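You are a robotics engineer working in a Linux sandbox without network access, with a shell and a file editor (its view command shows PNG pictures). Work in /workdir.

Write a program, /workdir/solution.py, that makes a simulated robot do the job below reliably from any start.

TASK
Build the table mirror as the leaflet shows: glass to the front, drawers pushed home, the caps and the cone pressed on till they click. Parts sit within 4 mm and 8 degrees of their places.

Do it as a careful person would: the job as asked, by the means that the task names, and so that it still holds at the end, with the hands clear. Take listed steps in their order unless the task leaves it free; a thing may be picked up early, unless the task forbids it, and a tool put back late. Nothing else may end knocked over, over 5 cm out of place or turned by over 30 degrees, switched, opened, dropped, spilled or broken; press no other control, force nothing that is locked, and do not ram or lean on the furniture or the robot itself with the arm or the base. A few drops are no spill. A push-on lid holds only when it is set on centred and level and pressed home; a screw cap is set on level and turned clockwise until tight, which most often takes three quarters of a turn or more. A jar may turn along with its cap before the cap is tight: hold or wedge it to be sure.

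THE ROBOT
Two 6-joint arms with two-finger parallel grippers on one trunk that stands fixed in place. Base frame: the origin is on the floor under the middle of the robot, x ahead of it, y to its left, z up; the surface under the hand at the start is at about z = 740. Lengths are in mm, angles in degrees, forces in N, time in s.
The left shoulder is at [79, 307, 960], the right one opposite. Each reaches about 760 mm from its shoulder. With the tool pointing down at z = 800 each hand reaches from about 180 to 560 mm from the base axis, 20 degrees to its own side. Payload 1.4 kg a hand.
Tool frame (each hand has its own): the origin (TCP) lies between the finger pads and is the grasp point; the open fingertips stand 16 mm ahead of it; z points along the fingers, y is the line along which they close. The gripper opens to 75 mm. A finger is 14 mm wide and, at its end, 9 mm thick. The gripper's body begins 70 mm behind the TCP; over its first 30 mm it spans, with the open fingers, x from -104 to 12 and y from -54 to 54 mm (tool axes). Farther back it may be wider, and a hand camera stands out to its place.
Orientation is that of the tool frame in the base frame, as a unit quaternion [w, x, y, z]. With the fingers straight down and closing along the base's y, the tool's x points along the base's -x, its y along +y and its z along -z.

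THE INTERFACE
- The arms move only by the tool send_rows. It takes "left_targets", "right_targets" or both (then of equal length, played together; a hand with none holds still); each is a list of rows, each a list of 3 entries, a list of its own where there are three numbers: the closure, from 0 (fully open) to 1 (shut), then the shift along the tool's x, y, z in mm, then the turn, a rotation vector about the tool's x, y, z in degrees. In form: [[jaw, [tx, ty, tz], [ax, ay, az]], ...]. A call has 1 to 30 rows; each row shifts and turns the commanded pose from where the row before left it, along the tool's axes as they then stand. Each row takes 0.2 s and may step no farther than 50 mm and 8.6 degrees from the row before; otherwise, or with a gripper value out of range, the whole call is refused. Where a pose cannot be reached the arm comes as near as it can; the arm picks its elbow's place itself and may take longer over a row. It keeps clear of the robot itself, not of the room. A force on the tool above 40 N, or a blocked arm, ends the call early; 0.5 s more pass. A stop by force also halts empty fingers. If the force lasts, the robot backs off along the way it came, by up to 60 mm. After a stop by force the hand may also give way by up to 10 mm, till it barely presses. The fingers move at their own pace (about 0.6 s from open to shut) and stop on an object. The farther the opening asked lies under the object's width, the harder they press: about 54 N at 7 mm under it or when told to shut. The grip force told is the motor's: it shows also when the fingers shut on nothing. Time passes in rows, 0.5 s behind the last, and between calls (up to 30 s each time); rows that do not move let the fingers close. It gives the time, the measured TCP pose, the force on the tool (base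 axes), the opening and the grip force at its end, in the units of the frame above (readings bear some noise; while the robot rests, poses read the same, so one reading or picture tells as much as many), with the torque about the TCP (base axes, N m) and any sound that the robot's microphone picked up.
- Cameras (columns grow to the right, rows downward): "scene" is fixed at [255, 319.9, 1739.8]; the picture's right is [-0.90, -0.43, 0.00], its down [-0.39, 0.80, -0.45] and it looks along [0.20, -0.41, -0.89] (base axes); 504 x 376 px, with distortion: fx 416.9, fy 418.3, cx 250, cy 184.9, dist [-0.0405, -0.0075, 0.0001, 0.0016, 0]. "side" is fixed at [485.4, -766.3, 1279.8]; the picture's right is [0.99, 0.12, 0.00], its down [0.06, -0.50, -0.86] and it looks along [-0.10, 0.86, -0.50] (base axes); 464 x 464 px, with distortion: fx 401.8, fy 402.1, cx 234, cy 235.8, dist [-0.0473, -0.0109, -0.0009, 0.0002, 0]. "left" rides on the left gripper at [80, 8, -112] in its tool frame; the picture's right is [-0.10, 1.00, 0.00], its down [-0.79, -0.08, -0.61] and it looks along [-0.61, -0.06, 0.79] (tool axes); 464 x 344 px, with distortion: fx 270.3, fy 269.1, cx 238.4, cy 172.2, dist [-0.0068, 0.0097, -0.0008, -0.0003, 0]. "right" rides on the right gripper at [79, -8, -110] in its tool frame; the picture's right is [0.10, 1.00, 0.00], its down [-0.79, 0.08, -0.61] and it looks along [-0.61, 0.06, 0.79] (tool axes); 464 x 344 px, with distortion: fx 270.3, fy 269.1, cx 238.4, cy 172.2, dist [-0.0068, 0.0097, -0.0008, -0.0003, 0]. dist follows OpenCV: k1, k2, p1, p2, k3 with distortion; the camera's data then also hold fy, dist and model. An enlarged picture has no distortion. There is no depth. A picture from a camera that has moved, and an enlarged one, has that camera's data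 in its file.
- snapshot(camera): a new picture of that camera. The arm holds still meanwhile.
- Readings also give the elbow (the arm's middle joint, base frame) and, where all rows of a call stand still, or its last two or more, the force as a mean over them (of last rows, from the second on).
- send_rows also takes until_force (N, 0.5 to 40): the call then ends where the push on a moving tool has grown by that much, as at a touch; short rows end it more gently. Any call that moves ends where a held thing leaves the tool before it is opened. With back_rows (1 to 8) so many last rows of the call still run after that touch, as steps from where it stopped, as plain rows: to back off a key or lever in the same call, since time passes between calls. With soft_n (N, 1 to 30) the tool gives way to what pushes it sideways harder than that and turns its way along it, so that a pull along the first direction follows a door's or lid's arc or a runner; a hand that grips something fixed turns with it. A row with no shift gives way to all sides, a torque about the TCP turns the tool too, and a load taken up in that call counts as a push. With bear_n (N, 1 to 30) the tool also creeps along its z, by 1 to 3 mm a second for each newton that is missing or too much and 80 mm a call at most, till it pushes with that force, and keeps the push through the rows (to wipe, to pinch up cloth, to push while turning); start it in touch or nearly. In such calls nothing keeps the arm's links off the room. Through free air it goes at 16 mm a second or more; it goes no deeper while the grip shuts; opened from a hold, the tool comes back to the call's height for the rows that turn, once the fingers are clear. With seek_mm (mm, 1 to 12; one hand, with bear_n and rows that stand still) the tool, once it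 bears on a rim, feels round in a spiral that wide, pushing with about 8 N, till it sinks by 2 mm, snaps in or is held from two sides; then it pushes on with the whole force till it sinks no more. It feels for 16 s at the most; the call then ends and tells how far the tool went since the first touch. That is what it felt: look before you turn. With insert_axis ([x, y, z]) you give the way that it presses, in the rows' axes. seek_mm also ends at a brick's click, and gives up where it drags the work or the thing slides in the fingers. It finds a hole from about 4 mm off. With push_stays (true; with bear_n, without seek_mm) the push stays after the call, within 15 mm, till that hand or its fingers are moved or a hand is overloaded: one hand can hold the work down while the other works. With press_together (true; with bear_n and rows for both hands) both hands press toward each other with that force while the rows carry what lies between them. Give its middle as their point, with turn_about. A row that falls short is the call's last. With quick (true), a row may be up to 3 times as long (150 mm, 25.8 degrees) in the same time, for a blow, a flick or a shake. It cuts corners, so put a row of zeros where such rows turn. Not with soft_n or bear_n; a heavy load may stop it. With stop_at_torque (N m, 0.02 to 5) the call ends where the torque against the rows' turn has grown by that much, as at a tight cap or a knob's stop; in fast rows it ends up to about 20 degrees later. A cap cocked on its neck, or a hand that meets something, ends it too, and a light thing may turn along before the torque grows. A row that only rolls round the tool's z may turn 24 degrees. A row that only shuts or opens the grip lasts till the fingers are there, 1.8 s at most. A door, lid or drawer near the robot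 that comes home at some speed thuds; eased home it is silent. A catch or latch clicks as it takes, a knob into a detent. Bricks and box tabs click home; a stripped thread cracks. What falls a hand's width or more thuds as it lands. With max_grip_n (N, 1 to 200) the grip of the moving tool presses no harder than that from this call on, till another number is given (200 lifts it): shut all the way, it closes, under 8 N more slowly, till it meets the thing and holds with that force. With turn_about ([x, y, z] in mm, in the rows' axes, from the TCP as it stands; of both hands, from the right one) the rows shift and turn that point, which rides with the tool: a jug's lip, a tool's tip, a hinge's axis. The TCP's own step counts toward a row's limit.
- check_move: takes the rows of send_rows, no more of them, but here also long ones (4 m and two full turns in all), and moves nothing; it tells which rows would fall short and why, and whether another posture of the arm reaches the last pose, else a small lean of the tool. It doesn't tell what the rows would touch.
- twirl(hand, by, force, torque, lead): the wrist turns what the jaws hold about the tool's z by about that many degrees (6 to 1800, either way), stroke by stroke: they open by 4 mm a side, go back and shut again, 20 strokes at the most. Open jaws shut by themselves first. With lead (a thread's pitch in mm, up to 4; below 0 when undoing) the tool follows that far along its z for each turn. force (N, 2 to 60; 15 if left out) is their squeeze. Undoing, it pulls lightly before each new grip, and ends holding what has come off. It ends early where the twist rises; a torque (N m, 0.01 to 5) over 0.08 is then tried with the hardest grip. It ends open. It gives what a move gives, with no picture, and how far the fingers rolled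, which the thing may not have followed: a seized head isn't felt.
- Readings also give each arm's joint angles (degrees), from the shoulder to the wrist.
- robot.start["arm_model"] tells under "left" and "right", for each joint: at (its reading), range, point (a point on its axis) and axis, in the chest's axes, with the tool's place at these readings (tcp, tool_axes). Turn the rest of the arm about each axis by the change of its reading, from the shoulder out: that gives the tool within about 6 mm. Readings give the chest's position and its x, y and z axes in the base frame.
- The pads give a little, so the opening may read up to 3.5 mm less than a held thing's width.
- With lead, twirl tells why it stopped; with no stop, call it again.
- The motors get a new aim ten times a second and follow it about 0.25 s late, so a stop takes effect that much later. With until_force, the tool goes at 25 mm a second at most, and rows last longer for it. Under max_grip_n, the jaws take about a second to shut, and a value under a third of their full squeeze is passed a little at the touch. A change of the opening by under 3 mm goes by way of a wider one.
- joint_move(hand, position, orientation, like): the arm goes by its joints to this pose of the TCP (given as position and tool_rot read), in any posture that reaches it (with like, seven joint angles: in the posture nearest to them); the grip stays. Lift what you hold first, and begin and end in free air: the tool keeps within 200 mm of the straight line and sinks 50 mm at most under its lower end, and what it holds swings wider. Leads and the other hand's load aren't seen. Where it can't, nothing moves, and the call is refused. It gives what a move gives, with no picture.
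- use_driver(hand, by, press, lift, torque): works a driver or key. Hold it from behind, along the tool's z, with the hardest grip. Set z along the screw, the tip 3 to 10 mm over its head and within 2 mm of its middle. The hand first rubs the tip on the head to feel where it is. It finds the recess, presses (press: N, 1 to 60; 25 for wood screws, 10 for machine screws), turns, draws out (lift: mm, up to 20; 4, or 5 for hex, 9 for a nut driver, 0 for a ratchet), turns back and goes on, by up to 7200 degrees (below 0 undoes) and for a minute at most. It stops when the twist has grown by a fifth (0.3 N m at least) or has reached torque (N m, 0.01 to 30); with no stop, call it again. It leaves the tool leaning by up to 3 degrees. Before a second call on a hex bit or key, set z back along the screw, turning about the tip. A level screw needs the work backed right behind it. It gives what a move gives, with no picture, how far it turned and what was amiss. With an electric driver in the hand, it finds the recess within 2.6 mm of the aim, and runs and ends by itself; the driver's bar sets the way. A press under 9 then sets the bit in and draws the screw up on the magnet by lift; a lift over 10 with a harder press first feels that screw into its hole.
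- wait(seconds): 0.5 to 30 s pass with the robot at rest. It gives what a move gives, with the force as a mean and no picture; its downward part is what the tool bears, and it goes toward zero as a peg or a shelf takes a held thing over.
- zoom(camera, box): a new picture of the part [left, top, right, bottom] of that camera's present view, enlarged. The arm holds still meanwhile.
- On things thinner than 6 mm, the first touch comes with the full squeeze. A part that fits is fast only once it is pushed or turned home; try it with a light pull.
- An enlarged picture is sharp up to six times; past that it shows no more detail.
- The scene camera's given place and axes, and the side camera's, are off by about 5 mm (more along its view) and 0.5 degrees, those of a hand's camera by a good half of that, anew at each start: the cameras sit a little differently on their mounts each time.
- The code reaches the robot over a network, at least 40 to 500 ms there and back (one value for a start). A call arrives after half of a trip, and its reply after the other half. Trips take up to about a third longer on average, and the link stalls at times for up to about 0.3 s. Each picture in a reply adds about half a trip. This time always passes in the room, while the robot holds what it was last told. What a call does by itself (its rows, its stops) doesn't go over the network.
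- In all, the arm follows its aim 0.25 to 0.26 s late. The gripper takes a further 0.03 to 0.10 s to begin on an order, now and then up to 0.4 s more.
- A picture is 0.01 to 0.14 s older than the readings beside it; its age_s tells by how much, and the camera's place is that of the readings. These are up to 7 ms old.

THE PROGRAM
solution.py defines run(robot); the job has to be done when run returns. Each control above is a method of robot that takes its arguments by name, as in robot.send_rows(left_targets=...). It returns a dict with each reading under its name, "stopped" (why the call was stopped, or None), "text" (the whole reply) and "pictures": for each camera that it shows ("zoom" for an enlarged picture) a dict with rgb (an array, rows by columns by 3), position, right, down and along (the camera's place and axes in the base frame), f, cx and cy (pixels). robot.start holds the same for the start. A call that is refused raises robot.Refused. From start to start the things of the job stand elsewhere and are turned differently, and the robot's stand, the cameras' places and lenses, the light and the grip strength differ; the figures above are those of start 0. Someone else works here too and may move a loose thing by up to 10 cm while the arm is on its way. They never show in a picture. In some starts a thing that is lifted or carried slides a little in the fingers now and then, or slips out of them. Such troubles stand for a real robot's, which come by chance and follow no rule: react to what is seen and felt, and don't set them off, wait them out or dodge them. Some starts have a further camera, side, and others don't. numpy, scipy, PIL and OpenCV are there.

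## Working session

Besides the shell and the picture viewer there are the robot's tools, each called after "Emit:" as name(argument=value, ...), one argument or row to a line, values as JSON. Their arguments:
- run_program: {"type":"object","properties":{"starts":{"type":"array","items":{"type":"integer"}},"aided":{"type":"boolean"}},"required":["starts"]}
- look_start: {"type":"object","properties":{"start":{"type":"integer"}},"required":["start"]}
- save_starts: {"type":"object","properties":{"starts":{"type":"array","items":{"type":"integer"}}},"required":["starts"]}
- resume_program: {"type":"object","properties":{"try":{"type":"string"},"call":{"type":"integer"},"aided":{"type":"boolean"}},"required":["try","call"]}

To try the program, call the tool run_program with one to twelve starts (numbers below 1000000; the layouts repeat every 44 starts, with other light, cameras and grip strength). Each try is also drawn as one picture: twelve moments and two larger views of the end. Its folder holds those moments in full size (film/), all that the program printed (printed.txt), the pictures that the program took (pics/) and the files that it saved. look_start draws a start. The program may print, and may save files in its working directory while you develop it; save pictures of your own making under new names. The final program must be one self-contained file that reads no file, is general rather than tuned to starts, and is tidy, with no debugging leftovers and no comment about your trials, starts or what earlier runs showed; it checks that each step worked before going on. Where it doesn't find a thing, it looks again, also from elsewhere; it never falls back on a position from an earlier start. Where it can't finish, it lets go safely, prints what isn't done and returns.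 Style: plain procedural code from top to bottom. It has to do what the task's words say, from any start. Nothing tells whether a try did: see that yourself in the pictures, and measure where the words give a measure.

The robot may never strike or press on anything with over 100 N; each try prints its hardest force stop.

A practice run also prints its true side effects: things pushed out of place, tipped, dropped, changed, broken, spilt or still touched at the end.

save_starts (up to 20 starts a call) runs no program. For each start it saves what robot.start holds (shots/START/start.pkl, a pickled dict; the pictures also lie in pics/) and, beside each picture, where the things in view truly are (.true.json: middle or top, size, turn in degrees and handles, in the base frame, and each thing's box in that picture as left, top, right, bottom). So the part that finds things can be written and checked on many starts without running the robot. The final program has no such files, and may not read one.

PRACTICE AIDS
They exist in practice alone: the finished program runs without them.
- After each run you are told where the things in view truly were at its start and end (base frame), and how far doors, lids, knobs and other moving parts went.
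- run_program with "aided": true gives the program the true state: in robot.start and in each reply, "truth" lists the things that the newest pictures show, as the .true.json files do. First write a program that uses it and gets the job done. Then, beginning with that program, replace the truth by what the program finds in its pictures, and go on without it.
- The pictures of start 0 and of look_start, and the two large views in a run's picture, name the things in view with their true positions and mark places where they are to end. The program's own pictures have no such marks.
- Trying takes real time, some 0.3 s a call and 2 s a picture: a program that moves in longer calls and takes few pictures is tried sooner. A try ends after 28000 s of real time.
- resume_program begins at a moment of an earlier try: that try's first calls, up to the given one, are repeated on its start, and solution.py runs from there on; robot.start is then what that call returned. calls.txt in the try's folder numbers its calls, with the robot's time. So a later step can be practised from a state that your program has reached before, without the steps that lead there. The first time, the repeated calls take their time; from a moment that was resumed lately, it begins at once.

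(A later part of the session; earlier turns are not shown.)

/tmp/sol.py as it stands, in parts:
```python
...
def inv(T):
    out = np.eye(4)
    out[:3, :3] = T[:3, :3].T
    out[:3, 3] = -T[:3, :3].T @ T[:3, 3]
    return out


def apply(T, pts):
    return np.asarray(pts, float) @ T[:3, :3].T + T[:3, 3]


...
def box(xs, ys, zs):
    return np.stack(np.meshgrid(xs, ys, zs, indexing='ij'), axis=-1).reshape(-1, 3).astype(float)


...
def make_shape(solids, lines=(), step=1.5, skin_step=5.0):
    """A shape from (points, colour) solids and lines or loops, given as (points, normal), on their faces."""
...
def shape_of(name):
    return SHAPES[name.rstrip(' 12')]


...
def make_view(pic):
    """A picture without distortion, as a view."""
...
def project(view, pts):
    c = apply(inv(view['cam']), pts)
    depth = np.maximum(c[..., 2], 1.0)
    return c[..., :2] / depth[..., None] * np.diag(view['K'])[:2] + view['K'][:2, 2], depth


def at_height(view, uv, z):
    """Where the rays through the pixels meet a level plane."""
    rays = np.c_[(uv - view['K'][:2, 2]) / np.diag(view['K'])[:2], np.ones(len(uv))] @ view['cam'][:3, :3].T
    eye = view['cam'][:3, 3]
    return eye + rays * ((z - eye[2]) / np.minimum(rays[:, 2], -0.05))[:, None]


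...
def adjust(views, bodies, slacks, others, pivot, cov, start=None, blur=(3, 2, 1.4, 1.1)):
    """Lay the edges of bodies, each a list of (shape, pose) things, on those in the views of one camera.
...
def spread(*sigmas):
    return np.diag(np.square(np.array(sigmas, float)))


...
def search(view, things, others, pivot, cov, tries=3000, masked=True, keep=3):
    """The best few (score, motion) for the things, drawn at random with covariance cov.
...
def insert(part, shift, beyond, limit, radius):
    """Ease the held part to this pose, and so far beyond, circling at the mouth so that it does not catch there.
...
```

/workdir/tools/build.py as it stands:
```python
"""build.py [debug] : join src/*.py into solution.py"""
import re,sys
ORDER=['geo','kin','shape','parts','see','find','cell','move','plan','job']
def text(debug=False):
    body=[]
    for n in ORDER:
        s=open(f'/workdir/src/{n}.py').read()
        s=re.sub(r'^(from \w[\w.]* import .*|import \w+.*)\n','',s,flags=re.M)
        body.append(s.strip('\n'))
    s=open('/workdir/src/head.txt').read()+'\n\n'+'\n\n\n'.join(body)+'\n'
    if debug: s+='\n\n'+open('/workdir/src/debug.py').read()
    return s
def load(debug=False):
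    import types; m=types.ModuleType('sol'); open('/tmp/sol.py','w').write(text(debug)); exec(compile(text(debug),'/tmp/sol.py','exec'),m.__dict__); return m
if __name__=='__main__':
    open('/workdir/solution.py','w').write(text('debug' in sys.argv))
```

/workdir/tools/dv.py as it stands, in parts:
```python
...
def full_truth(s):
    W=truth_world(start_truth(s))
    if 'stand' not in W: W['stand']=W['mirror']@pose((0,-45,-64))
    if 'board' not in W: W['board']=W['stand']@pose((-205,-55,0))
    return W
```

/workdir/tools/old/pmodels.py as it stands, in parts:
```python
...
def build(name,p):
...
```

```bash
cd /workdir && sed -n 321,640p src/job.py
```

```text
            go_to_look(hand, T)
        near = np.vstack([apply(PLACE[name], shape_of(name)['corners']) for name in unsure])
        verdict = look(hand, 'chest', near, True)
        if verdict == 'gone' and T is not None:
            raise Trouble('the chest is not where it was')
        for name in unsure * (verdict == 'found'):
            at, score, plain = measure(name, SEATED[name], spread(*PLAY[kind_of(name)]))
            if score > max(best[name][0], FOUND):
                best[name] = score, at
            elif plain:
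                absent.add(name)
    for name, (score, at) in best.items():
        if at is None and name in absent:
            unseat(name)
        elif at is None or sits_well(name, at):
            set_on_chest(name, SEATED[name] if at is None else settled(name, at))
            DONE.add(name)
        else:
            set_on_chest(name, at)
            DONE.discard(name)
    amiss = [name for name in names if name not in DONE]
    if amiss:
        raise Trouble('not well seated: ' + ', '.join(amiss))


# ---------------------------------------------------------------- the leaflet's steps

def in_lane(chest, names):
    """Those of the loose parts that lie in the room which the work needs round the chest."""
    lane = lane_of(chest)[:, None, :2]
    return [name for name in names if name in PLACE and name not in SEATED
            and np.linalg.norm(lane - apply(PLACE[name], shape_of(name)['probes'])[:, :2], axis=2).min() < 9]


def set_chest():
    """Stand the chest where the work on it is easy, with the dish out of the way; elsewhere, if it was cramped."""
    cramped = JOB.pop('cramped', False)
    for name in in_lane(PLACE['chest'], DRAWERS)[:cramped * (JOB['troubles'] % 2)]:
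        return put_by(name, lane_of(PLACE['chest']))
    poses = board_poses(12, range(-60, 61, 10))
    costs = chest_costs(poses) + 12 * cramped * alike(poses, PLACE['chest'], 0.3, 40)
    present = chest_costs(PLACE['chest'][None])[0] if tilt_of(PLACE['chest']) < 2 and not cramped else np.inf
    stays = present <= costs.min() + (20 if SEATED else 4)
    best = PLACE['chest'] if stays else poses[costs.argmin()]
    for name in in_lane(best, ['dish']):
        put_by(name, lane_of(best))
    if not stays:
        near = alike(poses, best, 0.2, 25) & (costs < costs.min() + 3)
        put_down(fetch('chest', poses[near], costs[near], 20 * UP))


def went_in(name, part, shift, attempt):
    """Try to put the held part in its seat; a cap or the cone is pressed on till it clicks."""
    hand, kind = HELD['hand'], kind_of(name)
    JOB['heard'] = ''
    if kind == 'drawer':
        room = min(distance_between(finger, thing('chest')) for finger in hand_at(hand, part @ inv(HELD['T']), 58)[:2])
        return insert(part, shift, np.clip(1.2 * room - 3, -6, 8), 2.8 + 0.4 * attempt, 1.6) < 9
    if kind == 'dish':
        return hook_in(part) < 1.3 + attempt
    left = insert(part, shift, 1.5, 4, min(1.6 + 0.5 * attempt, 3) if kind != 'mirror' else 0.4)
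    if kind in ('post', 'mirror'):
        return left < 7
    for press in (3.5, 5.5, 7.5, 9.5):
        if left < DEPTH[kind] - 2 and 'snap' not in JOB['heard']:
            push(hand, shifted(part, -press * UP) @ inv(HELD['T']))
    return 'snap' in JOB['heard'] or (left < 2.5 and attempt > 0)


def slide_mirror(hand, x):
    """Slide the held mirror, which is so far off the middle, along its tabs."""
    if abs(x) > 0.7:
        move_to(hand, shifted(tool_pose(hand), 1.5 * UP - x * PLACE['chest'][:3, 0]), 1.5, 0.8)


def bring(name, seat):
    """Fetch a part, put it in its seat and let go of it; gives the hand that did so."""
    kind = kind_of(name)
    spots = {'drawer': box((-29, 29), (DRAWER_LENGTH,), (0, 31)), 'post': square((0, 0), 7, (0, 22)),
             'mirror': box((-80, 80), (0,), (-TAB_HALF,))}.get(kind, circle(shape_of(name)['half'][0], 0, n=8))
    onto = ['chest'] + [n for n in SEATED if kind in ('mirror', 'cap') and kind_of(n) in ('post', 'mirror') and n != name]
    unseat(name)
    entry, shift = entry_of(name, seat)
    goals = PLACE['chest'] @ entry @ twins(name)
    goal = fetch(name, goals, np.zeros(len(goals)), PLACE['chest'][:3, :3] @ shift, onto)
    entry = entry @ twins(name)[np.abs(goals - goal).sum(axis=(1, 2)).argmin()]
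    hand = HELD['hand']
    closing = unit((inv(PLACE['chest']) @ goal @ inv(HELD['T']))[:3, 1] * (1, 1, 0))
    across = {'drawer': (1, 0, 0), 'mirror': (-1, 0, 0)}.get(kind, closing)
    other = unit(np.cross(shift, across))
    approach(lambda: PLACE['chest'] @ entry, PLACE['chest'][:3, :3] @ shift, onto)
    for attempt, (a, b) in enumerate([(0, 0), (0, 0), (0, 2), (0, -2), (1.5, 0), (-1.5, 0), (0, 4), (0, -4)]):
        aside = pose(a * np.array(across) + b * other * (0.6 if kind == 'drawer' else 1))
        line_up(lambda: PLACE['chest'] @ aside @ entry, PLACE['chest'][:3, :3] @ shift, spots, onto)
        if went_in(name, PLACE['chest'] @ aside @ entry, PLACE['chest'][:3, :3] @ shift, attempt):
            if name == 'mirror':
                see_place(onto, apply(held_pose(), spots))
                slide_mirror(hand, (inv(PLACE['chest']) @ held_pose())[0, 3])
            at = inv(PLACE['chest']) @ held_pose()
            set_on_chest(name, shifted(seat, (0, (at - seat)[1, 3], 0)) if kind == 'drawer' else entry)
            let_go()
            if kind in ('cone', 'cap') and JOB['heard'].rfind('snap') <= JOB['heard'].rfind('pop'):
                raise Trouble(f'the {name} has not clicked on')
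            return hand
        slide(hand, ARM[hand]['way out'], step=4)
    put_by(name)
    raise Trouble(f'the {name} does not go into its seat')


def plan_push(name):
    """The best hand, and its pose in the drawer's frame, for pushing on the drawer's knob with shut fingers."""
    home, options = PLACE['chest'] @ seats_of(name)[0], [(np.inf, None, None)]
    for aside, pitch, lean in [(0, 54, 0), *box((-90, -65, 65, 90), (0, 18, 34), (0, 15, 30))]:
        G = pose((0, 0, 17), (lean, 0, 0)) @ tool_down((0, 0, 0), 90 + aside, pitch) @ pose((0, 0, -11))
        G = shifted(G, (0, -13 - apply(G, box((-7, 7), (-10, 10), (7, 15)))[:, 1].max(), 0))
        stops = [home @ shifted(G, (0, 3, 0))] + [PLACE[name] @ shifted(G, (0, -14, z)) for z in (0, 25)]
        for hand in SIDE:
            cost = reach_cost(hand, stops) + np.abs(joints_for(hand, stops[1]) - read_joints(hand)).max() / 50 + abs(lean - 15) / 40
            if cost < min(options, key=lambda option: option[0])[0] and room_round(hand_at(hand, stops[0], 0), [name]) > 1.5:
                room = min(min(room_round(hand_at(hand, T, 0)[2:]), trunk_room(hand, T), arm_room(hand, T),
                               over_ground(hand_at(hand, T, 0)[2:]) - 6,
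                               room_round(hand_at(hand, T, 0)[:2], ['chest', *SEATED])) for T in stops)
                options.append((cost + room_cost(room), hand, G))
    cost, hand, G = min(options, key=lambda option: option[0])
    if np.isinf(cost):
        JOB['cramped'] = True
        raise Trouble(f'the {name} cannot be reached to push it home')
    return hand, G


def see_drawer(hand, name):
    """Measure a drawer that stands out of its bay."""
    if look(hand, 'chest', apply(PLACE[name], box((-36, 36), (-15, 25), (0, 40))), True) != 'found':
        raise Trouble('the chest is not where it was')
    at, score, _ = measure(name, SEATED[name], spread(0.8, 5, 1.5, 3, 0.4, 0.8))
    if score < FOUND:
        unseat(name)
        raise Trouble(f'the {name} is not seen in its bay')
    set_on_chest(name, at)


def push_home(name):
    """Push a drawer by its knob to its stop; the light chest may give way a little."""
    home = seats_of(name)[0]
    hand, G = plan_push(name)
    park(OTHER[hand])
    ARM[hand]['gap'] = 0
    travel(hand, PLACE[name] @ shifted(G, (0, -20, 22)))
    if look(hand, 'chest', anew=True) in ('gone', 'unclear'):
        raise Trouble('the chest is not where it was')
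    ARM[hand]['way out'] = PLACE[name] @ shifted(G, (0, -20, 22))
    slide(hand, PLACE[name] @ shifted(G, (0, -14, 0)), step=6)
    move_to(hand, PLACE[name] @ shifted(G, (0, -7, 0)), 4)
    out = max((home - SEATED[name])[1, 3], 0)
    for y in np.linspace(-out, 3 + min(JOB['troubles'], 3), int(out / 20) + 2)[1:]:
        if push(hand, PLACE['chest'] @ home @ shifted(G, (0, y, 0))) @ PLACE['chest'][:3, 1] > 7:
            break
    set_on_chest(name, home)
    slide(hand, PLACE[name] @ shifted(G, (0, -14, 0)), PLACE[name] @ shifted(G, (0, -20, 22)), step=6)


def in_bay(name):
    """Whether a drawer lies deep enough in its bay to be pushed home."""
    at = inv(PLACE['chest'] @ seats_of(name)[0]) @ PLACE[name]
    return abs(at[0, 3]) < 5 and -62 < at[1, 3] < 4 and abs(at[2, 3]) < 11 and np.linalg.norm(rotvec(at)) < 14


def fit_drawer(name):
    if name not in SEATED:
        see_drawer(bring(name, seats_of(name)[0]), name)
    push_home(name)
    inspect([name])


def centre_mirror():
    """Slide the mirror along its tabs to the middle."""
    seat, x = seats_of('mirror')[0], SEATED['mirror'][0, 3]
    unseat('mirror')
    plan = plan_carry('mirror', (PLACE['chest'] @ seat)[None], 0, UP, ['chest', *SEATED])
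    if plan is None:
        raise Trouble('the mirror cannot be reached')
    take('mirror', dict(plan, turn=np.eye(4)), 0.5 * UP)
    slide_mirror(plan['hand'], x)
    set_on_chest('mirror', seat)
    let_go()


def fit_mirror():
    seat = seats_of('mirror')[0]
    off = (inv(PLACE['chest']) @ PLACE['mirror'] - seat)[:3] if 'mirror' in PLACE else np.inf
    if (np.abs(off) < [(0.2, 0.2, 0.2, 13), (0.2, 0.2, 0.2, 4), (0.2, 0.2, 0.2, 4)]).all():
        set_on_chest('mirror', inv(PLACE['chest']) @ PLACE['mirror'])
        centre_mirror()
    else:
        bring('mirror', seat)
    inspect(['mirror'])


def waiting(kind):
    return [name for name in PARTS if kind_of(name) == kind and name not in DONE]


def vacant(kind):
    """The seats for this kind of part in which none is done."""
    taken = [SEATED[name][0, 3] for name in DONE if kind_of(name) == kind]
    return [seat for seat in SEATS[kind] if all(abs(x - seat[0, 3]) > 30 for x in taken)]


def bother(name, seat):
    """How ill it suits to go on with this part and seat.

    What is begun comes first, then what is easy; but the farther socket comes before the nearer, whose post would bar the way.
    """
    if name == HELD.get('name') or (name in SEATED and gap_between(SEATED[name], seat)[0] < 60):
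        return -1000.0
    if kind_of(name) in ROUND:
        return np.linalg.norm((PLACE[name] - PLACE['chest'] @ seat)[:2, 3])
    entry, shift = entry_of(name, seat)
    errand = name, PLACE['chest'] @ entry @ twins(name), 0, PLACE['chest'][:3, :3] @ shift, ['chest']
    plan = plan_carry(*errand) or plan_detour(*errand)
    cost = plan['cost'] if plan else 1000
    return cost - (kind_of(name) == 'post') * np.linalg.norm(apply(PLACE['chest'], seat[:3, 3]) - PLACE.get('stand', seat)[:3, 3]) / 10


def next_step():
    """Do the first step of the leaflet that is still open; tells whether there was one."""
    kind = next((kind for kind in ('drawer', 'cone', 'dish', 'post', 'mirror', 'cap') if waiting(kind)), None)
    if HELD.get('name') == 'chest':
        put_by('chest')
    require('chest', *waiting(kind))
    for name in sorted(UNSURE & set(PLACE)):
        examine(name)
    for name in DRAWERS:
        if name in PLACE and name not in SEATED and in_bay(name):
            set_on_chest(name, inv(PLACE['chest']) @ PLACE[name])
    if all(name in DRAWERS or (name in DONE and kind_of(name) != 'post') for name in SEATED) and JOB.pop('chest unset', False):
        set_chest()
    elif kind == 'drawer':
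        fit_drawer(min(waiting(kind), key=lambda name: bother(name, seats_of(name)[0])))
    elif kind == 'mirror':
        fit_mirror()
    elif kind:
        name, seat = min(((name, seat) for name in waiting(kind) for seat in vacant(kind)), key=lambda pair: bother(*pair))
        inspect([name], bring(name, seat))
    else:
        inspect(PARTS[1:])
    return kind is not None


def recover():
    """Get the hands out of the way and take a new look at everything."""
    command('wait', seconds=1.0)
    if HELD and not still_held():
        HELD.clear()
    for hand in SIDE:
        way_out = ARM[hand].pop('way out', None)
        if way_out is not None:
            set_gap(hand, ARM[hand]['gap'])
            slide(hand, way_out, step=6)
        if np.abs(read_joints(hand) - PARKED).max() > 4 and tool_pose(hand)[2, 3] < 960:
            slide(hand, raised(hand, tool_pose(hand), np.clip(990 - tool_pose(hand)[2, 3], 0, 90)), step=10)
    survey()
    for hand in SIDE:
        if not ARM[hand].get('tuned'):
            calibrate(hand)
    JOB['chest unset'] = True


def lay_down():
    """Lower what is held, however it lies in the fingers, on to the freest place in reach, and let go of it."""
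    hand, name = HELD['hand'], HELD['name']
    corners = apply(held_pose(), shape_of(name)['corners'])
    parts = np.array([shifted(held_pose(), spot - np.r_[corners.mean(axis=0)[:2], corners[:, 2].min()])
                      for spot in board_poses(20, (0,))[:, :3, 3]])
    tools = parts @ inv(HELD['T'])
    T = tools[(reach_cost(hand, [tools, along(tools, 30 * UP)]) - np.minimum(free_room(name, parts), 50)).argmin()]
    travel(hand, shifted(T, 30 * UP))
    slide(hand, shifted(T, -2 * UP), step=3, until_force=8)
    let_go()


def wind_up():
    """Put down what is still held and take the hands away."""
    for action in (recover, lambda: HELD and put_by(HELD['name']), lambda: HELD and lay_down(), recover):
        try:
            action()
        except Trouble as trouble:
            print('Trouble:', trouble)


def run(robot):
    cv2.setNumThreads(1)
    begin(robot)
    most_done = 0
    while JOB['troubles'] < MOST_TROUBLES:
        try:
            recover()
            while next_step():
                if len(DONE) > most_done:
                    most_done, JOB['troubles'] = len(DONE), 0
            for hand in SIDE:
                park(hand)
            print('The mirror is built.')
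            return
        except Trouble as trouble:
            print('Trouble:', trouble)
            JOB['troubles'] += 1
    wind_up()
    print('Not done:', ', '.join(name for name in PARTS[1:] if name not in DONE) or 'the last check')
```

```bash
cd /workdir && cat src/debug.py; cat tools/t_survey.py; cat tools/ed.py; cat /tmp/c2.py
```

```text
# ================================================================ development only
import pickle as _pk, time as _time, os as _os, traceback as _tb, zlib as _zl
np.set_printoptions(precision=1, suppress=True, linewidth=220)
_D = {'n': 0, 'log': None, 'rec': None, 'truth': {}, 'looks': 0, 't0': _time.time(), 'views': [], 'depth': 0}


def _say(*a):
    if _D['log'] is None:
        _D['log'] = open('debug.txt', 'w')
    print(f"[{_D['n']}]", *a, file=_D['log'], flush=True)


def _truth_of(name):
    key = {'chest': 'chest', 'mirror': 'round', 'drawer': name.split()[0] + ' mini', 'post': 'mirror post', 'cap': 'post cap',
           'dish': 'dish', 'cone': 'cone', 'stand': 'stand', 'board': 'board'}[kind_of(name)]
    return [t for t in _D.get('last', []) if key in t['name']]


def _rel(name, T):
    """estimate and truth in the chest's frame"""
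    if 'chest' not in PLACE and HELD.get('name') != 'chest':
        return ''
    C = PLACE.get('chest', T)
    mid = lambda n, X: apply(X, (0, 0, 37) if n == 'chest' else shape_of(n)['middle'])
    est = mid(name, T)
    if name == 'chest':
        tr = _truth_of(name)
        return f"est {est} y{yaw_of(T):.1f} t{tilt_of(T):.1f}" + (f" true {tr[0]['centre']} y{tr[0]['yaw']} t{tr[0]['tilt']}" if tr else '')
    out = f"inchest {apply(inv(C), T[:3, 3])} r{rotvec(inv(C) @ T)}"
    tc, tr = _truth_of('chest'), _truth_of(name)
    if tc and tr:
        off = np.array(tc[0]['centre']) - mid('chest', C)
        t = min(tr, key=lambda t: np.linalg.norm(t['centre'] - off - est))
        out += f" err {(est + off - t['centre']) @ C[:3, :3]} ttilt {t.get('tilt')}"
    return out


_command = command
def command(control, **kw):
    if not _os.environ.get('REPLAY'):
        with open('states.pkl', 'ab') as f:
            _pk.dump((_D['n'], {k: v for k, v in JOB.items() if k not in ('robot', 'now', 'views', 'screens')}, ARM, HELD, SEATED, PLACE, DOUBT, DONE, UNSURE), f)
    _D['n'] += 1
    r = _command(control, **kw)
    if _D['rec'] is None:
        _D['rec'] = open('replies.pkl', 'wb') if not _os.environ.get('REPLAY') else False
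        if _D['rec']:
            _pk.dump(JOB['robot'].start, _D['rec'])
    if _D['rec']:
        slim = dict(r, pictures={c: dict(p, rgb=cv2.imencode('.png', p['rgb'])[1]) for c, p in r.get('pictures', {}).items()})
        _pk.dump((control, kw, slim), _D['rec']); _D['rec'].flush()
    if r.get('truth'):
        _D['last'] = r['truth']
    if control in ('send_rows', 'wait'):
        h = 'left' if 'left_targets' in kw else 'right'
        rows = kw.get(h + '_targets', [])
        opts = {k: v for k, v in kw.items() if 'targets' not in k}
        extra = {k: v for k, v in r.items() if not k.startswith(('left', 'right', 'chest')) and k not in ('text', 'clock', 'pictures', 'truth') and v}
        net = np.sum([row[1] for row in rows], axis=0) @ read_pose(h)[:3, :3].T if rows else 0
        _say(f"  {h[0]} {len(rows)} d{net} {opts or ''} p{np.array(r[h + '_position'])} F{np.array(r[h + '_force'])} gap {r[h + '_finger_gap']} {extra or ''}")
    return r


_take_view = take_view
def take_view(camera, box=None):
    v = _take_view(camera, box)
    _D['views'].append(v)
    return v


def _overlay(view, things, others, text=''):
    im = view['rgb'][..., ::-1].copy()
    if things:
        pts, _, _, owner = outline(view, things, others, 5)
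        for p in project(view, pts)[0]:
            cv2.circle(im, (int(p[0] * 16), int(p[1] * 16)), 8, (0, 255, 255), -1, cv2.LINE_AA, 4)
    cv2.putText(im, text, (3, 14), 0, 0.45, (255, 255, 255), 1)
    return im


_match_room = match_room
def match_room(*a):
    _D['fit'] = _match_room(*a)
    return _D['fit']


_locate = locate
def locate(*a, **k):
    r = _locate(*a, **k)
    _D.setdefault('loc', []).append(f"{r['score']:.2f}({r['share']:.2f},{r['colour']:.2f},{r['amount']:.0f})")
    return r


_look = look
def look(hand, name='board', *a, **k):
    _D['views'], _D['loc'], _D['fit'] = [], [], None
    before, was, held = tool_pose(hand), dict(PLACE), HELD.get('T')
    t = _time.time()
    verdict = _look(hand, name, *a, **k)
    T, fit = tool_pose(hand), _D['fit']
    _say(f"LOOK {hand[0]} {name} {verdict} fix {as_vector(T @ inv(before), T[:3, 3])[:3]}"
         + (f" m {fit['matched']:.0f}/{fit['amount'].sum():.0f}" if fit else ''), *_D['loc'])
    if name != 'board' and verdict == 'found':
        d = as_vector(PLACE[name] @ inv(was[name]), middle_of(*thing(name)))
        _say(f"   {name} moved{' MUCH' if abs(d).max() > 2 else ''} {d} {_rel(name, PLACE[name])}")
    if HELD.get('hand') == hand:
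        d = as_vector(HELD['T'] @ inv(held), np.zeros(3))
        _say(f"   held {HELD['name']} slid{' MUCH' if abs(d).max() > 2.5 else ''} {d} {_rel(HELD['name'], T @ HELD['T'])}")
    ims = [_overlay(v, [thing(n) for n in PLACE] + load_of(hand, T), [p + (1.0,) for h in SIDE for p in gripper_at(tool_pose(h), read_gap(h))],
                    f"{_D['n']} {name}") for v in JOB['views']]
    _os.makedirs('dbg', exist_ok=True)
    cv2.imwrite(f"dbg/{_D['n']:04d}.jpg", np.hstack([im[:344] if len(im) >= 344 else np.pad(im, ((0, 344 - len(im)), (0, 0), (0, 0))) for im in ims]), [1, 90])
    return verdict


_look_across = look_across
def look_across(hand, near):
    _D['views'], _D['loc'] = [], []
    before = held_pose()
    _look_across(hand, near)
    d = as_vector(held_pose() @ inv(before), near.mean(axis=0)).reshape(2, 3) @ PLACE['chest'][:3, :3]
    _say(f"ACROSS {hand[0]}", *_D['loc'], f"held {HELD['name']} by {d.ravel()} {_rel(HELD['name'], held_pose())}")
    h = HELD['hand']
    cv2.imwrite(f"dbg/{_D['n']:04d}.jpg", _overlay(_D['views'][0], [thing(n) for n in PLACE] + load_of(h, tool_pose(h)),
                [p + (1.0,) for h in SIDE for p in gripper_at(tool_pose(h), read_gap(h))], f"{_D['n']} across"), [1, 90])


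_measure = measure
def measure(name, *a):
    _D['loc'] = []
    at, score, plain = _measure(name, *a)
    _say('MEASURE', name, plain, *_D['loc'], 'NONE' if score < FOUND else
         f"off {middle_of(shape_of(name), at) - middle_of(shape_of(name), seat_near(name, at))} " + _rel(name, PLACE['chest'] @ at))
    return at, score, plain


_push = push
def push(hand, *a, **k):
    lag = _push(hand, *a, **k)
    _say('   lag', lag @ PLACE['chest'][:3, :3] if 'chest' in PLACE else lag)
    return lag


_went_in = went_in
def went_in(name, *a):
    r = _went_in(name, *a)
    _say('WENT_IN' if r else 'STUCK', name, JOB['heard'].split())
    return r


_take_stock = take_stock
def take_stock(view, names):
    _D['loc'] = []
    r = _take_stock(view, names)
    _say('STOCK missing', [n for n in names if n not in PLACE], '; '.join(f"{n} {_rel(n, PLACE[n])}" for n in PLACE if n == 'chest'))
    _os.makedirs('dbg', exist_ok=True)
    cv2.imwrite(f"dbg/{_D['n']:04d}s.jpg", _overlay(view, [thing(n) for n in PLACE], []), [1, 90])
    return r


_seek = seek
def seek(views, name, *a):
    _D['loc'] = []
    _seek(views, name, *a)
    _say('SEEK', name, len(views), *_D['loc'], f"at {middle_of(*thing(name))} up {PLACE[name][:3, 2]} t{tilt_of(PLACE[name]):.0f} true "
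         + str([(t['centre'], t['tilt']) for t in _truth_of(name)]) if name in PLACE else 'NONE')
    if len(views) > 1 or 'told' in views[0] and views[0].get('shaded'):
        cv2.imwrite(f"dbg/{_D['n']:04d}e.jpg", np.hstack([_overlay(v, [thing(name)] if name in PLACE else [], [], name) for v in views]), [1, 90])


def _traced(name):
    inner = globals()[name]
    def outer(*a, **k):
        _say(name.upper(), *[x for x in a if isinstance(x, str)],
             *[f"{x['hand']} pitch {x['way']['pitch']} w {x['way']['width']} cost {x['cost']:.1f}"
               for x in a if isinstance(x, dict) and 'way' in x], f"t={_time.time() - _D['t0']:.0f}")
        try:
            return inner(*a, **k)
        except Trouble as e:
            if not getattr(e, 'said', False):
                _say('TROUBLE', e); e.said = True
            raise
    globals()[name] = outer


for _n in ('survey', 'calibrate', 'take', 'approach', 'line_up', 'let_go', 'put_down', 'set_chest', 'push_home', 'bring', 'recover', 'inspect', 'centre_mirror', 'next_step', 'examine'):
    if _n in globals():
        _traced(_n)

def restore(robot, run_dir, n):
    """state of an earlier try after its call n"""
    with open(f'/workdir/runs/{run_dir}/states.pkl', 'rb') as f:
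        while True:
            st = _pk.load(f)
            if st[0] == n:
                break
    for store, saved in zip((JOB, ARM, HELD, SEATED, PLACE, DOUBT, DONE, UNSURE), st[1:]):
        store.clear()
        store.update(saved)
    JOB.update(robot=robot, now=robot.start, heard='', troubles=0)
    _D['n'] = n
    cv2.setNumThreads(1)
    if 'left_position' not in robot.start:
        command('wait', seconds=0.5)


_run = run
def run(robot):
    try:
        if _os.path.exists('/workdir/hook.py'):
            exec(open('/workdir/hook.py').read(), globals())
        _run(robot)
    except Exception:
        _say(_tb.format_exc())
        print('CRASH', _tb.format_exc().splitlines()[-1])
    _say(f"END t={_time.time() - _D['t0']:.0f} cpu={_time.process_time():.0f}")
"""t_survey.py RUN... : first survey of recorded runs with the present sources"""
import sys,os,time; sys.path.insert(0,'/workdir/tools')
import replay, numpy as np
def patch(m):
    def calibrate(hand): raise replay.Halt('')
    m.calibrate=calibrate
for run in sys.argv[1:]:
    t=time.time()
    os.chdir('/workdir')
    if os.path.exists('/workdir/hook.py'): pass
    m,r=replay.replay('/workdir/runs/'+run,patch=patch)
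    tr=r.start['truth']; m._D['last']=tr
    out=[]; errs={}
    for n in m.loose():
        if n not in m.PLACE: out.append(n+' MISSING'); continue
        mid=m.middle_of(*m.thing(n)); ts=m._truth_of(n)
        if not ts: continue
        t0=min(ts,key=lambda t:np.linalg.norm(t['centre']-mid))
        errs[n]=(mid-t0['centre'])[:2]
    c=np.median(list(errs.values()),axis=0)
    print(run,f'{time.time()-t:.0f}s',' '.join(f"{n[:4]}:{np.linalg.norm(e-c):.0f}"+(f"t{m.tilt_of(m.PLACE[n]):.0f}" if m.tilt_of(m.PLACE[n])>2 else '') for n,e in errs.items()),*out,'mirror rel',round(m.wrap(m.yaw_of(m.PLACE['mirror'])-m.yaw_of(m.PLACE['stand']))) if 'mirror' in m.PLACE and 'stand' in m.PLACE else None,flush=True)
"""sub(file, old, new): exact single replacement in src/"""
def sub(f, old, new):
    p=f'/workdir/src/{f}.py'; s=open(p).read()
    assert s.count(old)==1, (f, s.count(old), old[:70])
    open(p,'w').write(s.replace(old,new))
def between(f, a, b, new):
    p=f'/workdir/src/{f}.py'; s=open(p).read()
    i=s.index(a); j=s.index(b,i+1) if b else len(s)
    open(p,'w').write(s[:i]+new+s[j:])
import sys; sys.path.insert(0,'/workdir/tools')
from dv import *
import build; m=build.load()
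import os
for s in map(int,sys.argv[1:]):
    S=pickle.load(open(f'/workdir/shots/{s}/start.pkl','rb')); W=full_truth(s); out=f'{s:3d}'
    for cam in ('scene','side'):
        if cam not in S['pictures']: continue
        v=m.make_view(S['pictures'][cam]); 
        sc=[]; loc=m.locate
        def locate(*a,**k):
            r=loc(*a,**k); sc.append(r['score']); return r
        m.locate=locate
        B,c=m.find_board(v); m.locate=loc
        e=999 if B is None else np.linalg.norm((B-W['board'])[:3,3])
        out+=f' | {cam} '+('NONE' if B is None else f"{e:3.0f}mm {abs(wrap(yaw_of(B)-yaw_of(W['board']))):.1f}")+f' {max(sc):.2f} k{np.argmax(sc)}'+(' BAD' if e>30 else '')
    print(out,flush=True)
```

```bash
cd /workdir && cat tools/st.py tools/dv.py tools/tab.py tools/brief.sh tools/t_plan.py tools/allplan.sh; cat /tmp/tr.py /tmp/base.py
```

```text
"""at(run, n): module with the state of a run after call n, whose robot replays the recorded replies"""
import sys,os,pickle; sys.path.insert(0,'/workdir/tools')
os.environ['REPLAY']='1'
import build, numpy as np, cv2
from mont import mont
_R={}
def replies(run):
    if run not in _R:
        out=[]
        with open(f'/workdir/runs/{run}/replies.pkl','rb') as f:
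            out.append((None,None,pickle.load(f)))
            try:
                while True: out.append(pickle.load(f))
            except EOFError: pass
        _R[run]=out
    return _R[run]
class Robot:
    class Refused(Exception): pass
    def __init__(s,run,n):
        s.R=replies(run); s.n=n
        s.start=next(r[2] for r in s.R[n::-1] if 'left_position' in r[2])
    def __getattr__(s,control):
        def f(**kw):
            s.n+=1; c,k,r=s.R[s.n]
            assert c==control,(s.n,c,control)
            return dict(r,pictures={c:dict(p,rgb=cv2.imdecode(p['rgb'],1)) for c,p in r.get('pictures',{}).items()})
        return f
os.makedirs('/tmp/w',exist_ok=True)
m=build.load(True)
m._say=lambda *a:print(*a)
def at(run,n):
    os.chdir('/tmp/w')
    m.restore(Robot(run,n),run,n)
    m._D['last']=next((r[2]['truth'] for r in replies(run)[n::-1] if r[2].get('truth')),[])
    return m
def draw(view,things,others=(),scale=2,col=(0,255,255),sp=6,r=10):
    im=cv2.resize(view['rgb'][...,::-1],None,fx=scale,fy=scale,interpolation=cv2.INTER_CUBIC).copy()
    if things:
        for p in m.project(view,m.outline(view,things,others,spacing=sp)[0])[0]:
            q=(p+0.5)*scale-0.5
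            cv2.circle(im,(int(q[0]*16),int(q[1]*16)),r,col,-1,cv2.LINE_AA,4)
    return im
def show(hand,scale=2,sp=7,r=14,out='/workdir/v/a.png',which=None,extra=()):
    T=m.tool_pose(hand)
    th=[m.thing(n) for n in m.PLACE]+m.load_of(hand,T)+list(extra); ot=[p+(1.0,) for p in m.gripper_at(T,m.read_gap(hand))]
    vs=m.JOB['views'] if which is None else [m.JOB['views'][which]]
    ims=[draw(v,th,ot,scale,sp=sp,r=r) for v in vs]
    h=min(len(i) for i in ims)
    cv2.imwrite(out,np.hstack([i[:h] for i in ims]))
import sys,pickle,json,glob,time; sys.path.insert(0,'/workdir/src'); sys.path.insert(0,'/workdir/tools')
from see import *
from kin import *
from parts import *
from mont import mont
np.set_printoptions(precision=2,suppress=True,linewidth=200)
def draw(view,things,others=(),scale=1.5,col=(0,255,255),im=None,text=None):
    if im is None: im=cv2.resize(view['rgb'][...,::-1],None,fx=scale,fy=scale,interpolation=cv2.INTER_CUBIC).copy()
    if things:
        pts,way,w,o=outline(view,things,others,spacing=4)
        for p in project(view,pts)[0]:
            q=(p+0.5)*scale-0.5
            cv2.circle(im,(int(q[0]*16),int(q[1]*16)),10,col,-1,cv2.LINE_AA,4)
    if text: cv2.putText(im,text,(3,14),0,0.45,(255,255,255),1)
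    return im
def truth_world(things):
    W={};n={'post':0,'cap':0}
    for t in things:
        nm=t['name']; c=np.array(t['centre'])
        if 'yaw' not in t: continue
        T=pose(c,(0,0,t['yaw']))
        if 'chest' in nm: W['chest']=T@pose((0,0,-37))
        elif 'drawer' in nm: W[nm.split()[0]+' drawer']=T@pose((0,-37.5,-17))
        elif 'cap' in nm: n['cap']+=1; W[f"cap {n['cap']}"]=T@pose((0,0,-11))
        elif 'post' in nm: n['post']+=1; W[f"post {n['post']}"]=T@pose((0,0,-53.5))
        elif 'round' in nm: W['mirror']=T
        elif 'dish' in nm: W['dish']=T@pose((0,0,-8))
        elif 'cone' in nm: W['cone']=T@pose((0,0,-25))
        elif 'stand' in nm: W['stand']=T@pose((0,0,-33))
        elif 'board' in nm: W['board']=T@pose((0,0,4))
    return W
def start_truth(s):
    T={}
    for f in glob.glob(f'/workdir/shots/{s}/pics/*.true.json'):
        for t in json.load(open(f))['things']: T[(t['name'],tuple(t['centre']))]=t
    return list(T.values())
def full_truth(s):
    W=truth_world(start_truth(s))
    if 'stand' not in W: W['stand']=W['mirror']@pose((0,-45,-64))
    if 'board' not in W: W['board']=W['stand']@pose((-205,-55,0))
    return W
import sys,re,glob
for d in sorted(sum((glob.glob(f'/workdir/runs/{a}*') for a in sys.argv[1:]),[]),key=lambda d:(d.split('/')[-1][:3],int(d.split('start')[1]))):
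    out=[]; 
    for l in open(d+'/debug.txt'):
        m=re.match(r'\[(\d+)\] TAKE (.*) (left|right) pitch (-?\d+)',l)
        if m: out.append(f"{m[2].replace(' drawer','').replace(' ','')[:6]}:{m[3][0]}{m[4]}")
        elif 'STUCK' in l: out[-1]+='x'
        elif 'WENT_IN' in l: out[-1]+='+'
        elif 'TROUBLE' in l and out: out[-1]+='!'+l.split(']')[0][1:]
        elif 'CENTRE_MIRROR' in l: out.append('centre')
        elif 'END' in l: out.append(l.strip())
    print(d.split('/')[-1][:3]+'/'+d.split('start')[1],' '.join(out))
#!/bin/sh
# brief.sh RUNDIR : main events
grep -E "TAKE|TROUBLE|STUCK|WENT_IN|MEASURE|END|Error|MUCH|PUSH_HOME" runs/$1/debug.txt | sed 's/  */ /g; s/\[ /[/g; s/ \]/]/g; s/ t=[0-9]*$//; s/ inchest \[[^]]*\]//; s/ True / /; s/(\([0-9.]*\),[0-9.]*,\([0-9]*\))/(\2)/; s/ est .*//; s/ drawer//' | grep -v "${2:-XXX}" | cut -c1-130
"""dry run of the job on true layouts, with a perfect arm and perfect looks"""
import sys; sys.path.insert(0,'/workdir/tools')
import build, time, numpy as np
from dv import full_truth
m=build.load()
Q={}; GAP={}; OUT=[]; N=[0]
def begin(s):
    for st in (m.JOB,m.ARM,m.HELD,m.SEATED,m.PLACE,m.DOUBT,m.DONE): st.clear()
    m.PLACE.update(full_truth(s)); m.note_elbow_room(); m.JOB.update(heard='',troubles=0)
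    for n in m.PLACE: m.DOUBT[n]=m.spread(1,1,1,1,1,1)
    for h,y in (('left',8),('right',-8)):
        M=m.pose((80,y,-112),(0,-37.6,0))@m.pose(turn=(0,0,90))
        m.ARM[h]={'x':np.zeros(24),'mount':M,'gap':75,'tuned':True,'lens':{'K':np.array([[270,0,238],[0,270,172],[0,0,1.]]),'size':np.array([464,344])}}
        Q[h]=m.forward(h,m.PARKED); GAP[h]=75
m.begin=begin
m.read_pose=lambda h:Q[h]
m.read_gap=lambda h:GAP[h]
W=[0]
def command(control,**kw):
    N[0]+=1
    for h in m.SIDE:
        for jaw,t,r in kw.get(h+'_targets',[]):
            assert np.linalg.norm(t)<=50 and np.linalg.norm(r)<=8.6,(t,r)
            Q[h]=Q[h]@m.pose(t,r); GAP[h]=W[0] if jaw==1 else 75*(1-jaw)
            if m.margin_of(m.inverse(h,Q[h]))<-1: OUT.append('LIM')
    m.JOB['heard']+=' snap'
    return {'stopped':None,'text':''}
m.command=command
def look(*a,**k): N[0]+=2; return 'found'
m.look=look; m.look_across=lambda *a:None
m.measure=lambda name,seat,play:(seat,0.8,True)
m.survey=lambda:[m.park(h) for h in m.SIDE]
_take=m.take
def take(name,plan,*a):
    W[0]=plan['way']['width']
    OUT.append(f"{name[:4]}:{plan['hand'][0].upper()}p{plan['way']['pitch']}"+(f"l{m.tilt_of(plan['turn']):.0f}" if name=='mirror' else '')+f"c{plan['cost']:.0f}")
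    _take(name,plan,*a)
m.take=take
_pd=m.put_down
def put_down(goal):
    OUT.append('>'+(f'@({goal[0,3]:.0f},{goal[1,3]:.0f},{m.yaw_of(goal):.0f})' if m.HELD['name']=='chest' else ''))
    _pd(goal)
m.put_down=put_down
_pp=m.plan_push
def plan_push(name):
    h,G=_pp(name); OUT.append(f'/{h[0]}{G[:3,2].round(1).tolist()[:2]}'.replace(' ','').replace('0.','.')); return h,G
m.plan_push=plan_push
m.print=lambda *a:OUT.append('['+' '.join(map(str,a))+']')
if __name__=='__main__':
  for s in map(int,sys.argv[1:]):
    OUT.clear(); t=time.time(); N[0]=0
    m.run(s)
    print(s,' '.join(OUT),f'{time.time()-t:.0f}s n{N[0]}',flush=True)
export OMP_NUM_THREADS=1; cd /workdir; (python3 tools/t_plan.py 0 1 2 3 4 5 6 7 8 9 > /tmp/p1.txt 2>&1 &  python3 tools/t_plan.py 10 11 12 13 14 15 16 17 18 19 > /tmp/p2.txt 2>&1; wait); cat /tmp/p1.txt /tmp/p2.txt | sed 's/\( LIM\)\+/ LIM/g; s/\[The mirror is built.\]/OK/; s/ cannot be brought to its place/ NO/g'
import sys; sys.path.insert(0,'/workdir/tools')
import st; from st import *
import dv
m=st.m
ims=[]
for run in sys.argv[1:]:
    R=replies(run)
    n=next(i for i,r in enumerate(R) if r[0]=='snapshot' and r[1]['camera']=='scene')
    p=R[n][2]['pictures']['scene']; v=m.make_view(dict(p,rgb=cv2.imdecode(p['rgb'],1)))
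    W=dv.truth_world(R[n][2]['truth']); 
    if 'board' not in W: W['board']=W['mirror']@m.pose((-205,-100,-64))
    th=[(m.shape_of(k),T) for k,T in W.items()]
    eye=v['cam'][:3,3]; cov=m.spread(6,6,9,.5,.5,.5)
    s=m.search(v,th,[],eye,cov,keep=1)
    f=m.adjust([v],[th],[m.EXACT],[],eye,cov,[s[0][1],np.eye(4)])
    v['cam']=m.inv(f['moves'][0])@v['cam']
    im=cv2.resize((255*(v['rgb'][...,::-1]/255.)**0.6).astype(np.uint8),None,fx=1.9,fy=1.9,interpolation=cv2.INTER_CUBIC)
    for z,col in ((860,(0,255,255)),(800,(0,0,255))):
        for q in m.project(v,m.box((160,),np.arange(-430,431,20),(z,)))[0]:
            q=(q+0.5)*1.9-0.5; cv2.circle(im,(int(q[0]*16),int(q[1]*16)),16,col,-1,cv2.LINE_AA,4)
    ims.append(im); st._R.clear()
mont(ims,'/workdir/v/a.png',2)
import sys,re,glob,pickle; sys.path.insert(0,'/workdir/tools')
import numpy as np, build
m=build.load()
np.set_printoptions(precision=1,suppress=True,linewidth=200)
for d in sorted(glob.glob('/workdir/runs/0[23][671]_start*')):
    if '021' in d: continue
    errs=[]
    for l in open(d+'/debug.txt'):
        x=re.search(r'^\[(\d+)\].*chest moved.*est \[([^]]*)\] y(\S+) t\S+ true \[([^]]*)\] y(\S+)',l)
        if x: errs.append(np.r_[np.array(x[2].split(),float)-eval(x[4]),m.wrap(float(x[3])-float(x[5]))])
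    if not errs: continue
    out=[]
    with open(d+'/states.pkl','rb') as f:
        try:
            while True:
                s=pickle.load(f)
                if s[0] in (40,120,400): out.append(np.r_[s[2]['left']['x'][18:21],s[2]['right']['x'][18:21]])
        except Exception: pass
    print(d[-11:],np.median(errs,axis=0),*out)
```

```bash
cd /workdir && cat > /tmp/l1.py <<'EOF'
import sys; sys.path.insert(0,'/workdir/tools')
from dv import *
import build; m=build.load()
sh=m.make_shape([(m.box((-150,160),(-430,430),(800,860)),'')],step=4,skin_step=500)
k=sh['edge'][:,0]>159.9
sh.update({key:sh[key][k] for key in ('edge','way','n1','n2','length','sharp')})
LEDGE=(sh,np.eye(4))
ims=[]
for s in map(int,sys.argv[1:]):
    S=pickle.load(open(f'/workdir/shots/{s}/start.pkl','rb')); W=full_truth(s); out=f'{s:3d}'
    v=m.make_view(S['pictures']['scene']); eye=v['cam'][:3,3]; cov=m.spread(6,6,9,.5,.5,.5)
    th=[(m.shape_of(k),T) for k,T in W.items()]
    st=m.search(v,th,[],eye,cov,keep=1)
    true=m.adjust([v],[th],[m.EXACT],[m.TRUNK+(3,)],eye,cov,[st[0][1],np.eye(4)])['moves'][0]
    starts=m.search(v,[LEDGE],[],eye,cov,keep=3)
    fits=[m.adjust([v],[[LEDGE]],[m.EXACT],[],eye,cov,[M,np.eye(4)],(2,1.4,1.1)) for _,M in starts]
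    p=np.array([160,0,860.]); B=W['board'][:3,3]
    def err(M):
        u=m.project(v,m.apply(true,B))[0]
        return (m.at_height(dict(v,cam=m.inv(M)@v['cam']),u[None],748)[0]-B)[0]
    best=max(fits,key=lambda f:f['share'][0])
    print(out,f"cam {eye.round()} boardx {B[0]:.0f} before {err(np.eye(4)):5.1f} after {err(best['moves'][0]):5.1f} |",' '.join(f"{err(f['moves'][0]):.0f}({f['share'][0]:.2f},{sc:.2f})" for f,(sc,_) in zip(fits,starts)),f"n{best['amount'][0]:.0f}",flush=True)
EOF
export OMP_NUM_THREADS=1; (timeout 500 python3 /tmp/l1.py $(seq 0 19) $(seq 44 63) > /tmp/o1.txt & timeout 500 python3 /tmp/l1.py $(seq 88 107) $(seq 132 151) > /tmp/o2.txt; wait); cat /tmp/o1.txt /tmp/o2.txt
```

```text
  0 cam [ 255.  320. 1740.] boardx 472 before   2.1 after  -1.1 | -1(0.86,0.43) n80
  1 cam [  32. -147. 1775.] boardx 389 before   8.3 after -17.8 | -18(0.91,0.48) n98
  2 cam [ 277.  112. 1781.] boardx 480 before   6.8 after   3.4 | 3(0.62,0.35) n111
  3 cam [ 752.  454. 1473.] boardx 378 before  -1.5 after  -6.0 | -6(0.77,0.30) n137
  4 cam [  58.   50. 2179.] boardx 425 before   4.9 after  -3.7 | -4(0.80,0.29) n80
  5 cam [ 474.  132. 1740.] boardx 385 before  -2.0 after  -4.2 | -4(0.65,0.30) n138
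  6 cam [ 127.  -80. 1831.] boardx 435 before   4.6 after  -2.5 | -3(0.92,0.31) n86
  7 cam [ 271. -322. 1788.] boardx 417 before  -5.9 after  -4.3 | -4(0.89,0.42) n102
  8 cam [ 658.  -84. 1719.] boardx 425 before  -2.2 after  -5.0 | -5(0.64,0.34) n137
  9 cam [ 247.   69. 1759.] boardx 413 before  -0.7 after   0.5 | 0(0.69,0.40) n100
 10 cam [ 290.  317. 1751.] boardx 485 before   5.1 after  -4.4 | -4(0.83,0.41) n118
 11 cam [ 195.  -32. 1877.] boardx 531 before   1.7 after  -1.2 | -1(0.91,0.39) n81
 12 cam [ 245.  181. 1774.] boardx 535 before  -2.0 after   3.5 | 3(0.78,0.43) n58
 13 cam [ 284.  110. 1822.] boardx 373 before   9.1 after  -2.5 | -3(0.55,0.29) n132
 14 cam [ 196.  234. 1799.] boardx 488 before   3.2 after  -1.1 | -1(0.94,0.38) n67
 15 cam [ 441.  109. 1826.] boardx 436 before  -2.0 after  -4.9 | -5(0.71,0.24) n130
 16 cam [ 359.  241. 2079.] boardx 313 before   5.0 after -13.5 | -14(0.54,0.30) n124
 17 cam [ 623.  -38. 1738.] boardx 464 before  -0.1 after  -3.5 | -4(0.64,0.34) n130
 18 cam [ 310.  237. 1762.] boardx 467 before   3.6 after   6.9 | 7(0.59,0.35) n104
 19 cam [ 611.  228. 2110.] boardx 385 before  18.8 after  -3.3 | -3(0.71,0.28) n118
 44 cam [ 258.   43. 1769.] boardx 472 before  -3.3 after   3.3 | 3(0.66,0.37) n97
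 45 cam [ 154. -117. 1814.] boardx 389 before   6.7 after  -2.9 | -34(0.96,0.48) -3(0.96,0.36) n89
 46 cam [ 201.  134. 1764.] boardx 480 before   7.1 after  -1.4 | -1(0.86,0.37) n70
 47 cam [ 746.  -56. 2039.] boardx 378 before  -4.1 after  -5.0 | -5(0.70,0.36) n123
 48 cam [ 618.   64. 2199.] boardx 425 before  -8.5 after  -2.6 | -3(0.80,0.42) n114
 49 cam [ 468. -158. 1813.] boardx 385 before   1.7 after  -1.1 | -1(0.70,0.31) n133
 50 cam [ 159. -278. 1802.] boardx 435 before  -6.3 after  -4.7 | -5(0.85,0.28) n80
 51 cam [ 192. -312. 1802.] boardx 418 before  -1.7 after  -2.7 | -3(0.89,0.34) n74
 52 cam [ 259.  175. 1720.] boardx 425 before   7.8 after  -4.0 | -4(0.57,0.28) n98
 53 cam [  25.   -4. 1489.] boardx 413 before  -0.4 after  -2.4 | -2(0.93,0.43) n94
 54 cam [ 166.  241. 1704.] boardx 485 before   7.9 after  -1.9 | -2(0.85,0.29) n79
 55 cam [ 346.  214. 1746.] boardx 531 before  -2.0 after  -6.2 | -6(0.60,0.27) n104
 56 cam [ 306.  100. 1801.] boardx 535 before  -1.9 after  -3.1 | -3(0.88,0.36) n91
 57 cam [ 144.   28. 1834.] boardx 373 before   8.5 after -31.1 | -31(0.95,0.49) -1(0.93,0.34) n85
 58 cam [ 128. -230. 1835.] boardx 486 before  21.1 after  -1.2 | -1(0.86,0.27) n89
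 59 cam [ 299.  266. 1722.] boardx 436 before   4.3 after  -2.3 | -2(0.64,0.23) n128
 60 cam [  -7.  -93. 1703.] boardx 313 before  12.7 after  -1.3 | -1(0.42,0.26) n108
 61 cam [ 649.  118. 1718.] boardx 464 before  -5.4 after  -4.6 | -5(0.69,0.32) n121
 62 cam [ 196.  -82. 1804.] boardx 467 before  -2.4 after  -0.5 | -1(0.88,0.36) n75
 63 cam [ 594.   62. 1705.] boardx 385 before  -4.0 after  -5.1 | -5(0.60,0.30) n132
 88 cam [ 163.   73. 1856.] boardx 472 before   6.6 after  -0.6 | -1(0.95,0.36) n101
 89 cam [  52. -102. 1786.] boardx 389 before   1.5 after -19.9 | -20(0.92,0.52) n101
 90 cam [ 190. -300. 1825.] boardx 479 before  -0.7 after  -0.1 | -0(0.81,0.33) n74
 91 cam [ 133. -120. 1793.] boardx 378 before   6.1 after  -3.9 | -32(0.87,0.46) -4(0.91,0.37) n96
 92 cam [ 121.  106. 1821.] boardx 425 before   5.6 after  -3.8 | -4(0.75,0.24) n106
 93 cam [ 126. -155. 1807.] boardx 385 before   6.5 after -28.8 | -29(0.97,0.45) n96
 94 cam [ 531. -120. 1831.] boardx 435 before  -6.3 after  -2.9 | -3(0.74,0.35) n125
 95 cam [ 156.   58. 1841.] boardx 418 before   4.7 after  -4.3 | -4(0.96,0.33) n87
 96 cam [  91.  412. 2058.] boardx 425 before  -1.2 after  -3.3 | -3(0.73,0.31) n69
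 97 cam [ 623.  133. 1731.] boardx 413 before  -1.3 after  -4.6 | -5(0.69,0.35) n122
 98 cam [ 309.  221. 1744.] boardx 485 before  -4.8 after  -4.3 | -4(0.67,0.26) n120
 99 cam [ 211.  287. 2103.] boardx 531 before   0.7 after   0.4 | 0(0.79,0.38) n66
100 cam [ 300.  150. 1793.] boardx 535 before   2.2 after  -3.5 | -4(0.83,0.39) n92
101 cam [ -11.  -58. 1755.] boardx 373 before   6.7 after -13.1 | -13(0.48,0.27) n118
102 cam [ 206.  119. 1858.] boardx 486 before   4.0 after   2.2 | 2(0.88,0.38) n78
103 cam [ 471.  170. 1740.] boardx 436 before   2.1 after  -7.6 | -8(0.74,0.33) n119
104 cam [  66. -100. 1724.] boardx 313 before  -4.0 after  -4.8 | -5(0.63,0.20) n89
105 cam [ 580.  107. 1736.] boardx 464 before   0.8 after  -7.1 | -7(0.74,0.39) n130
106 cam [ 298.  173. 1776.] boardx 467 before   6.5 after  -3.4 | -3(0.91,0.41) n104
107 cam [ 171. -247. 1808.] boardx 385 before  10.5 after -36.0 | -36(0.95,0.46) -3(0.93,0.38) n83
132 cam [ 847. -299. 2040.] boardx 472 before   0.1 after  -4.2 | -4(0.63,0.31) n116
133 cam [ 582.  296. 1695.] boardx 389 before   0.3 after  -5.9 | -6(0.52,0.22) n138
134 cam [ 250. -348. 1817.] boardx 479 before  -7.8 after   2.7 | 3(0.97,0.44) n71
135 cam [ 628.  137. 1695.] boardx 378 before  -4.2 after  -6.3 | -6(0.56,0.30) n128
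136 cam [ 525. -251. 1850.] boardx 425 before   1.2 after  -5.0 | -5(0.69,0.35) n133
137 cam [ 532.  178. 1718.] boardx 385 before -12.3 after  -7.4 | -7(0.66,0.29) n139
138 cam [ 131. -128. 1798.] boardx 435 before   5.1 after  -2.9 | -3(0.84,0.28) n98
139 cam [ 234.  318. 1716.] boardx 417 before   3.3 after   3.0 | 3(0.53,0.27) n80
140 cam [ 123.   96. 1769.] boardx 425 before  15.0 after  -2.7 | -3(0.86,0.23) n110
141 cam [  20.    2. 1484.] boardx 413 before   5.9 after  -5.1 | -5(0.81,0.44) n85
142 cam [ 141.  251. 2124.] boardx 485 before   2.7 after  -2.8 | -3(0.81,0.33) n81
143 cam [ 298.  148. 1803.] boardx 531 before  -4.6 after  -3.7 | -4(0.80,0.30) n95
144 cam [ 171.  -59. 1869.] boardx 535 before  -2.6 after  -1.4 | -1(0.91,0.36) n83
145 cam [ 113.  230. 1780.] boardx 373 before  -0.1 after  -4.7 | -29(0.61,0.28) -5(0.66,0.27) n83
146 cam [ 171.  125. 1810.] boardx 488 before   2.4 after  -1.6 | -2(0.97,0.37) n81
147 cam [ 667.  272. 2049.] boardx 436 before   0.9 after  -5.3 | -5(0.66,0.35) n121
148 cam [  11.    4. 1716.] boardx 313 before  -0.7 after  -2.8 | -3(0.72,0.29) n123
149 cam [ 286.   81. 1782.] boardx 464 before  11.3 after   0.5 | 1(0.62,0.40) n137
150 cam [ 266.  305. 1732.] boardx 467 before  -3.2 after  -1.0 | -1(0.81,0.41) n94
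151 cam [ 173.  139. 1728.] boardx 385 before  -5.0 after  -3.0 | -3(0.91,0.36) n84
```

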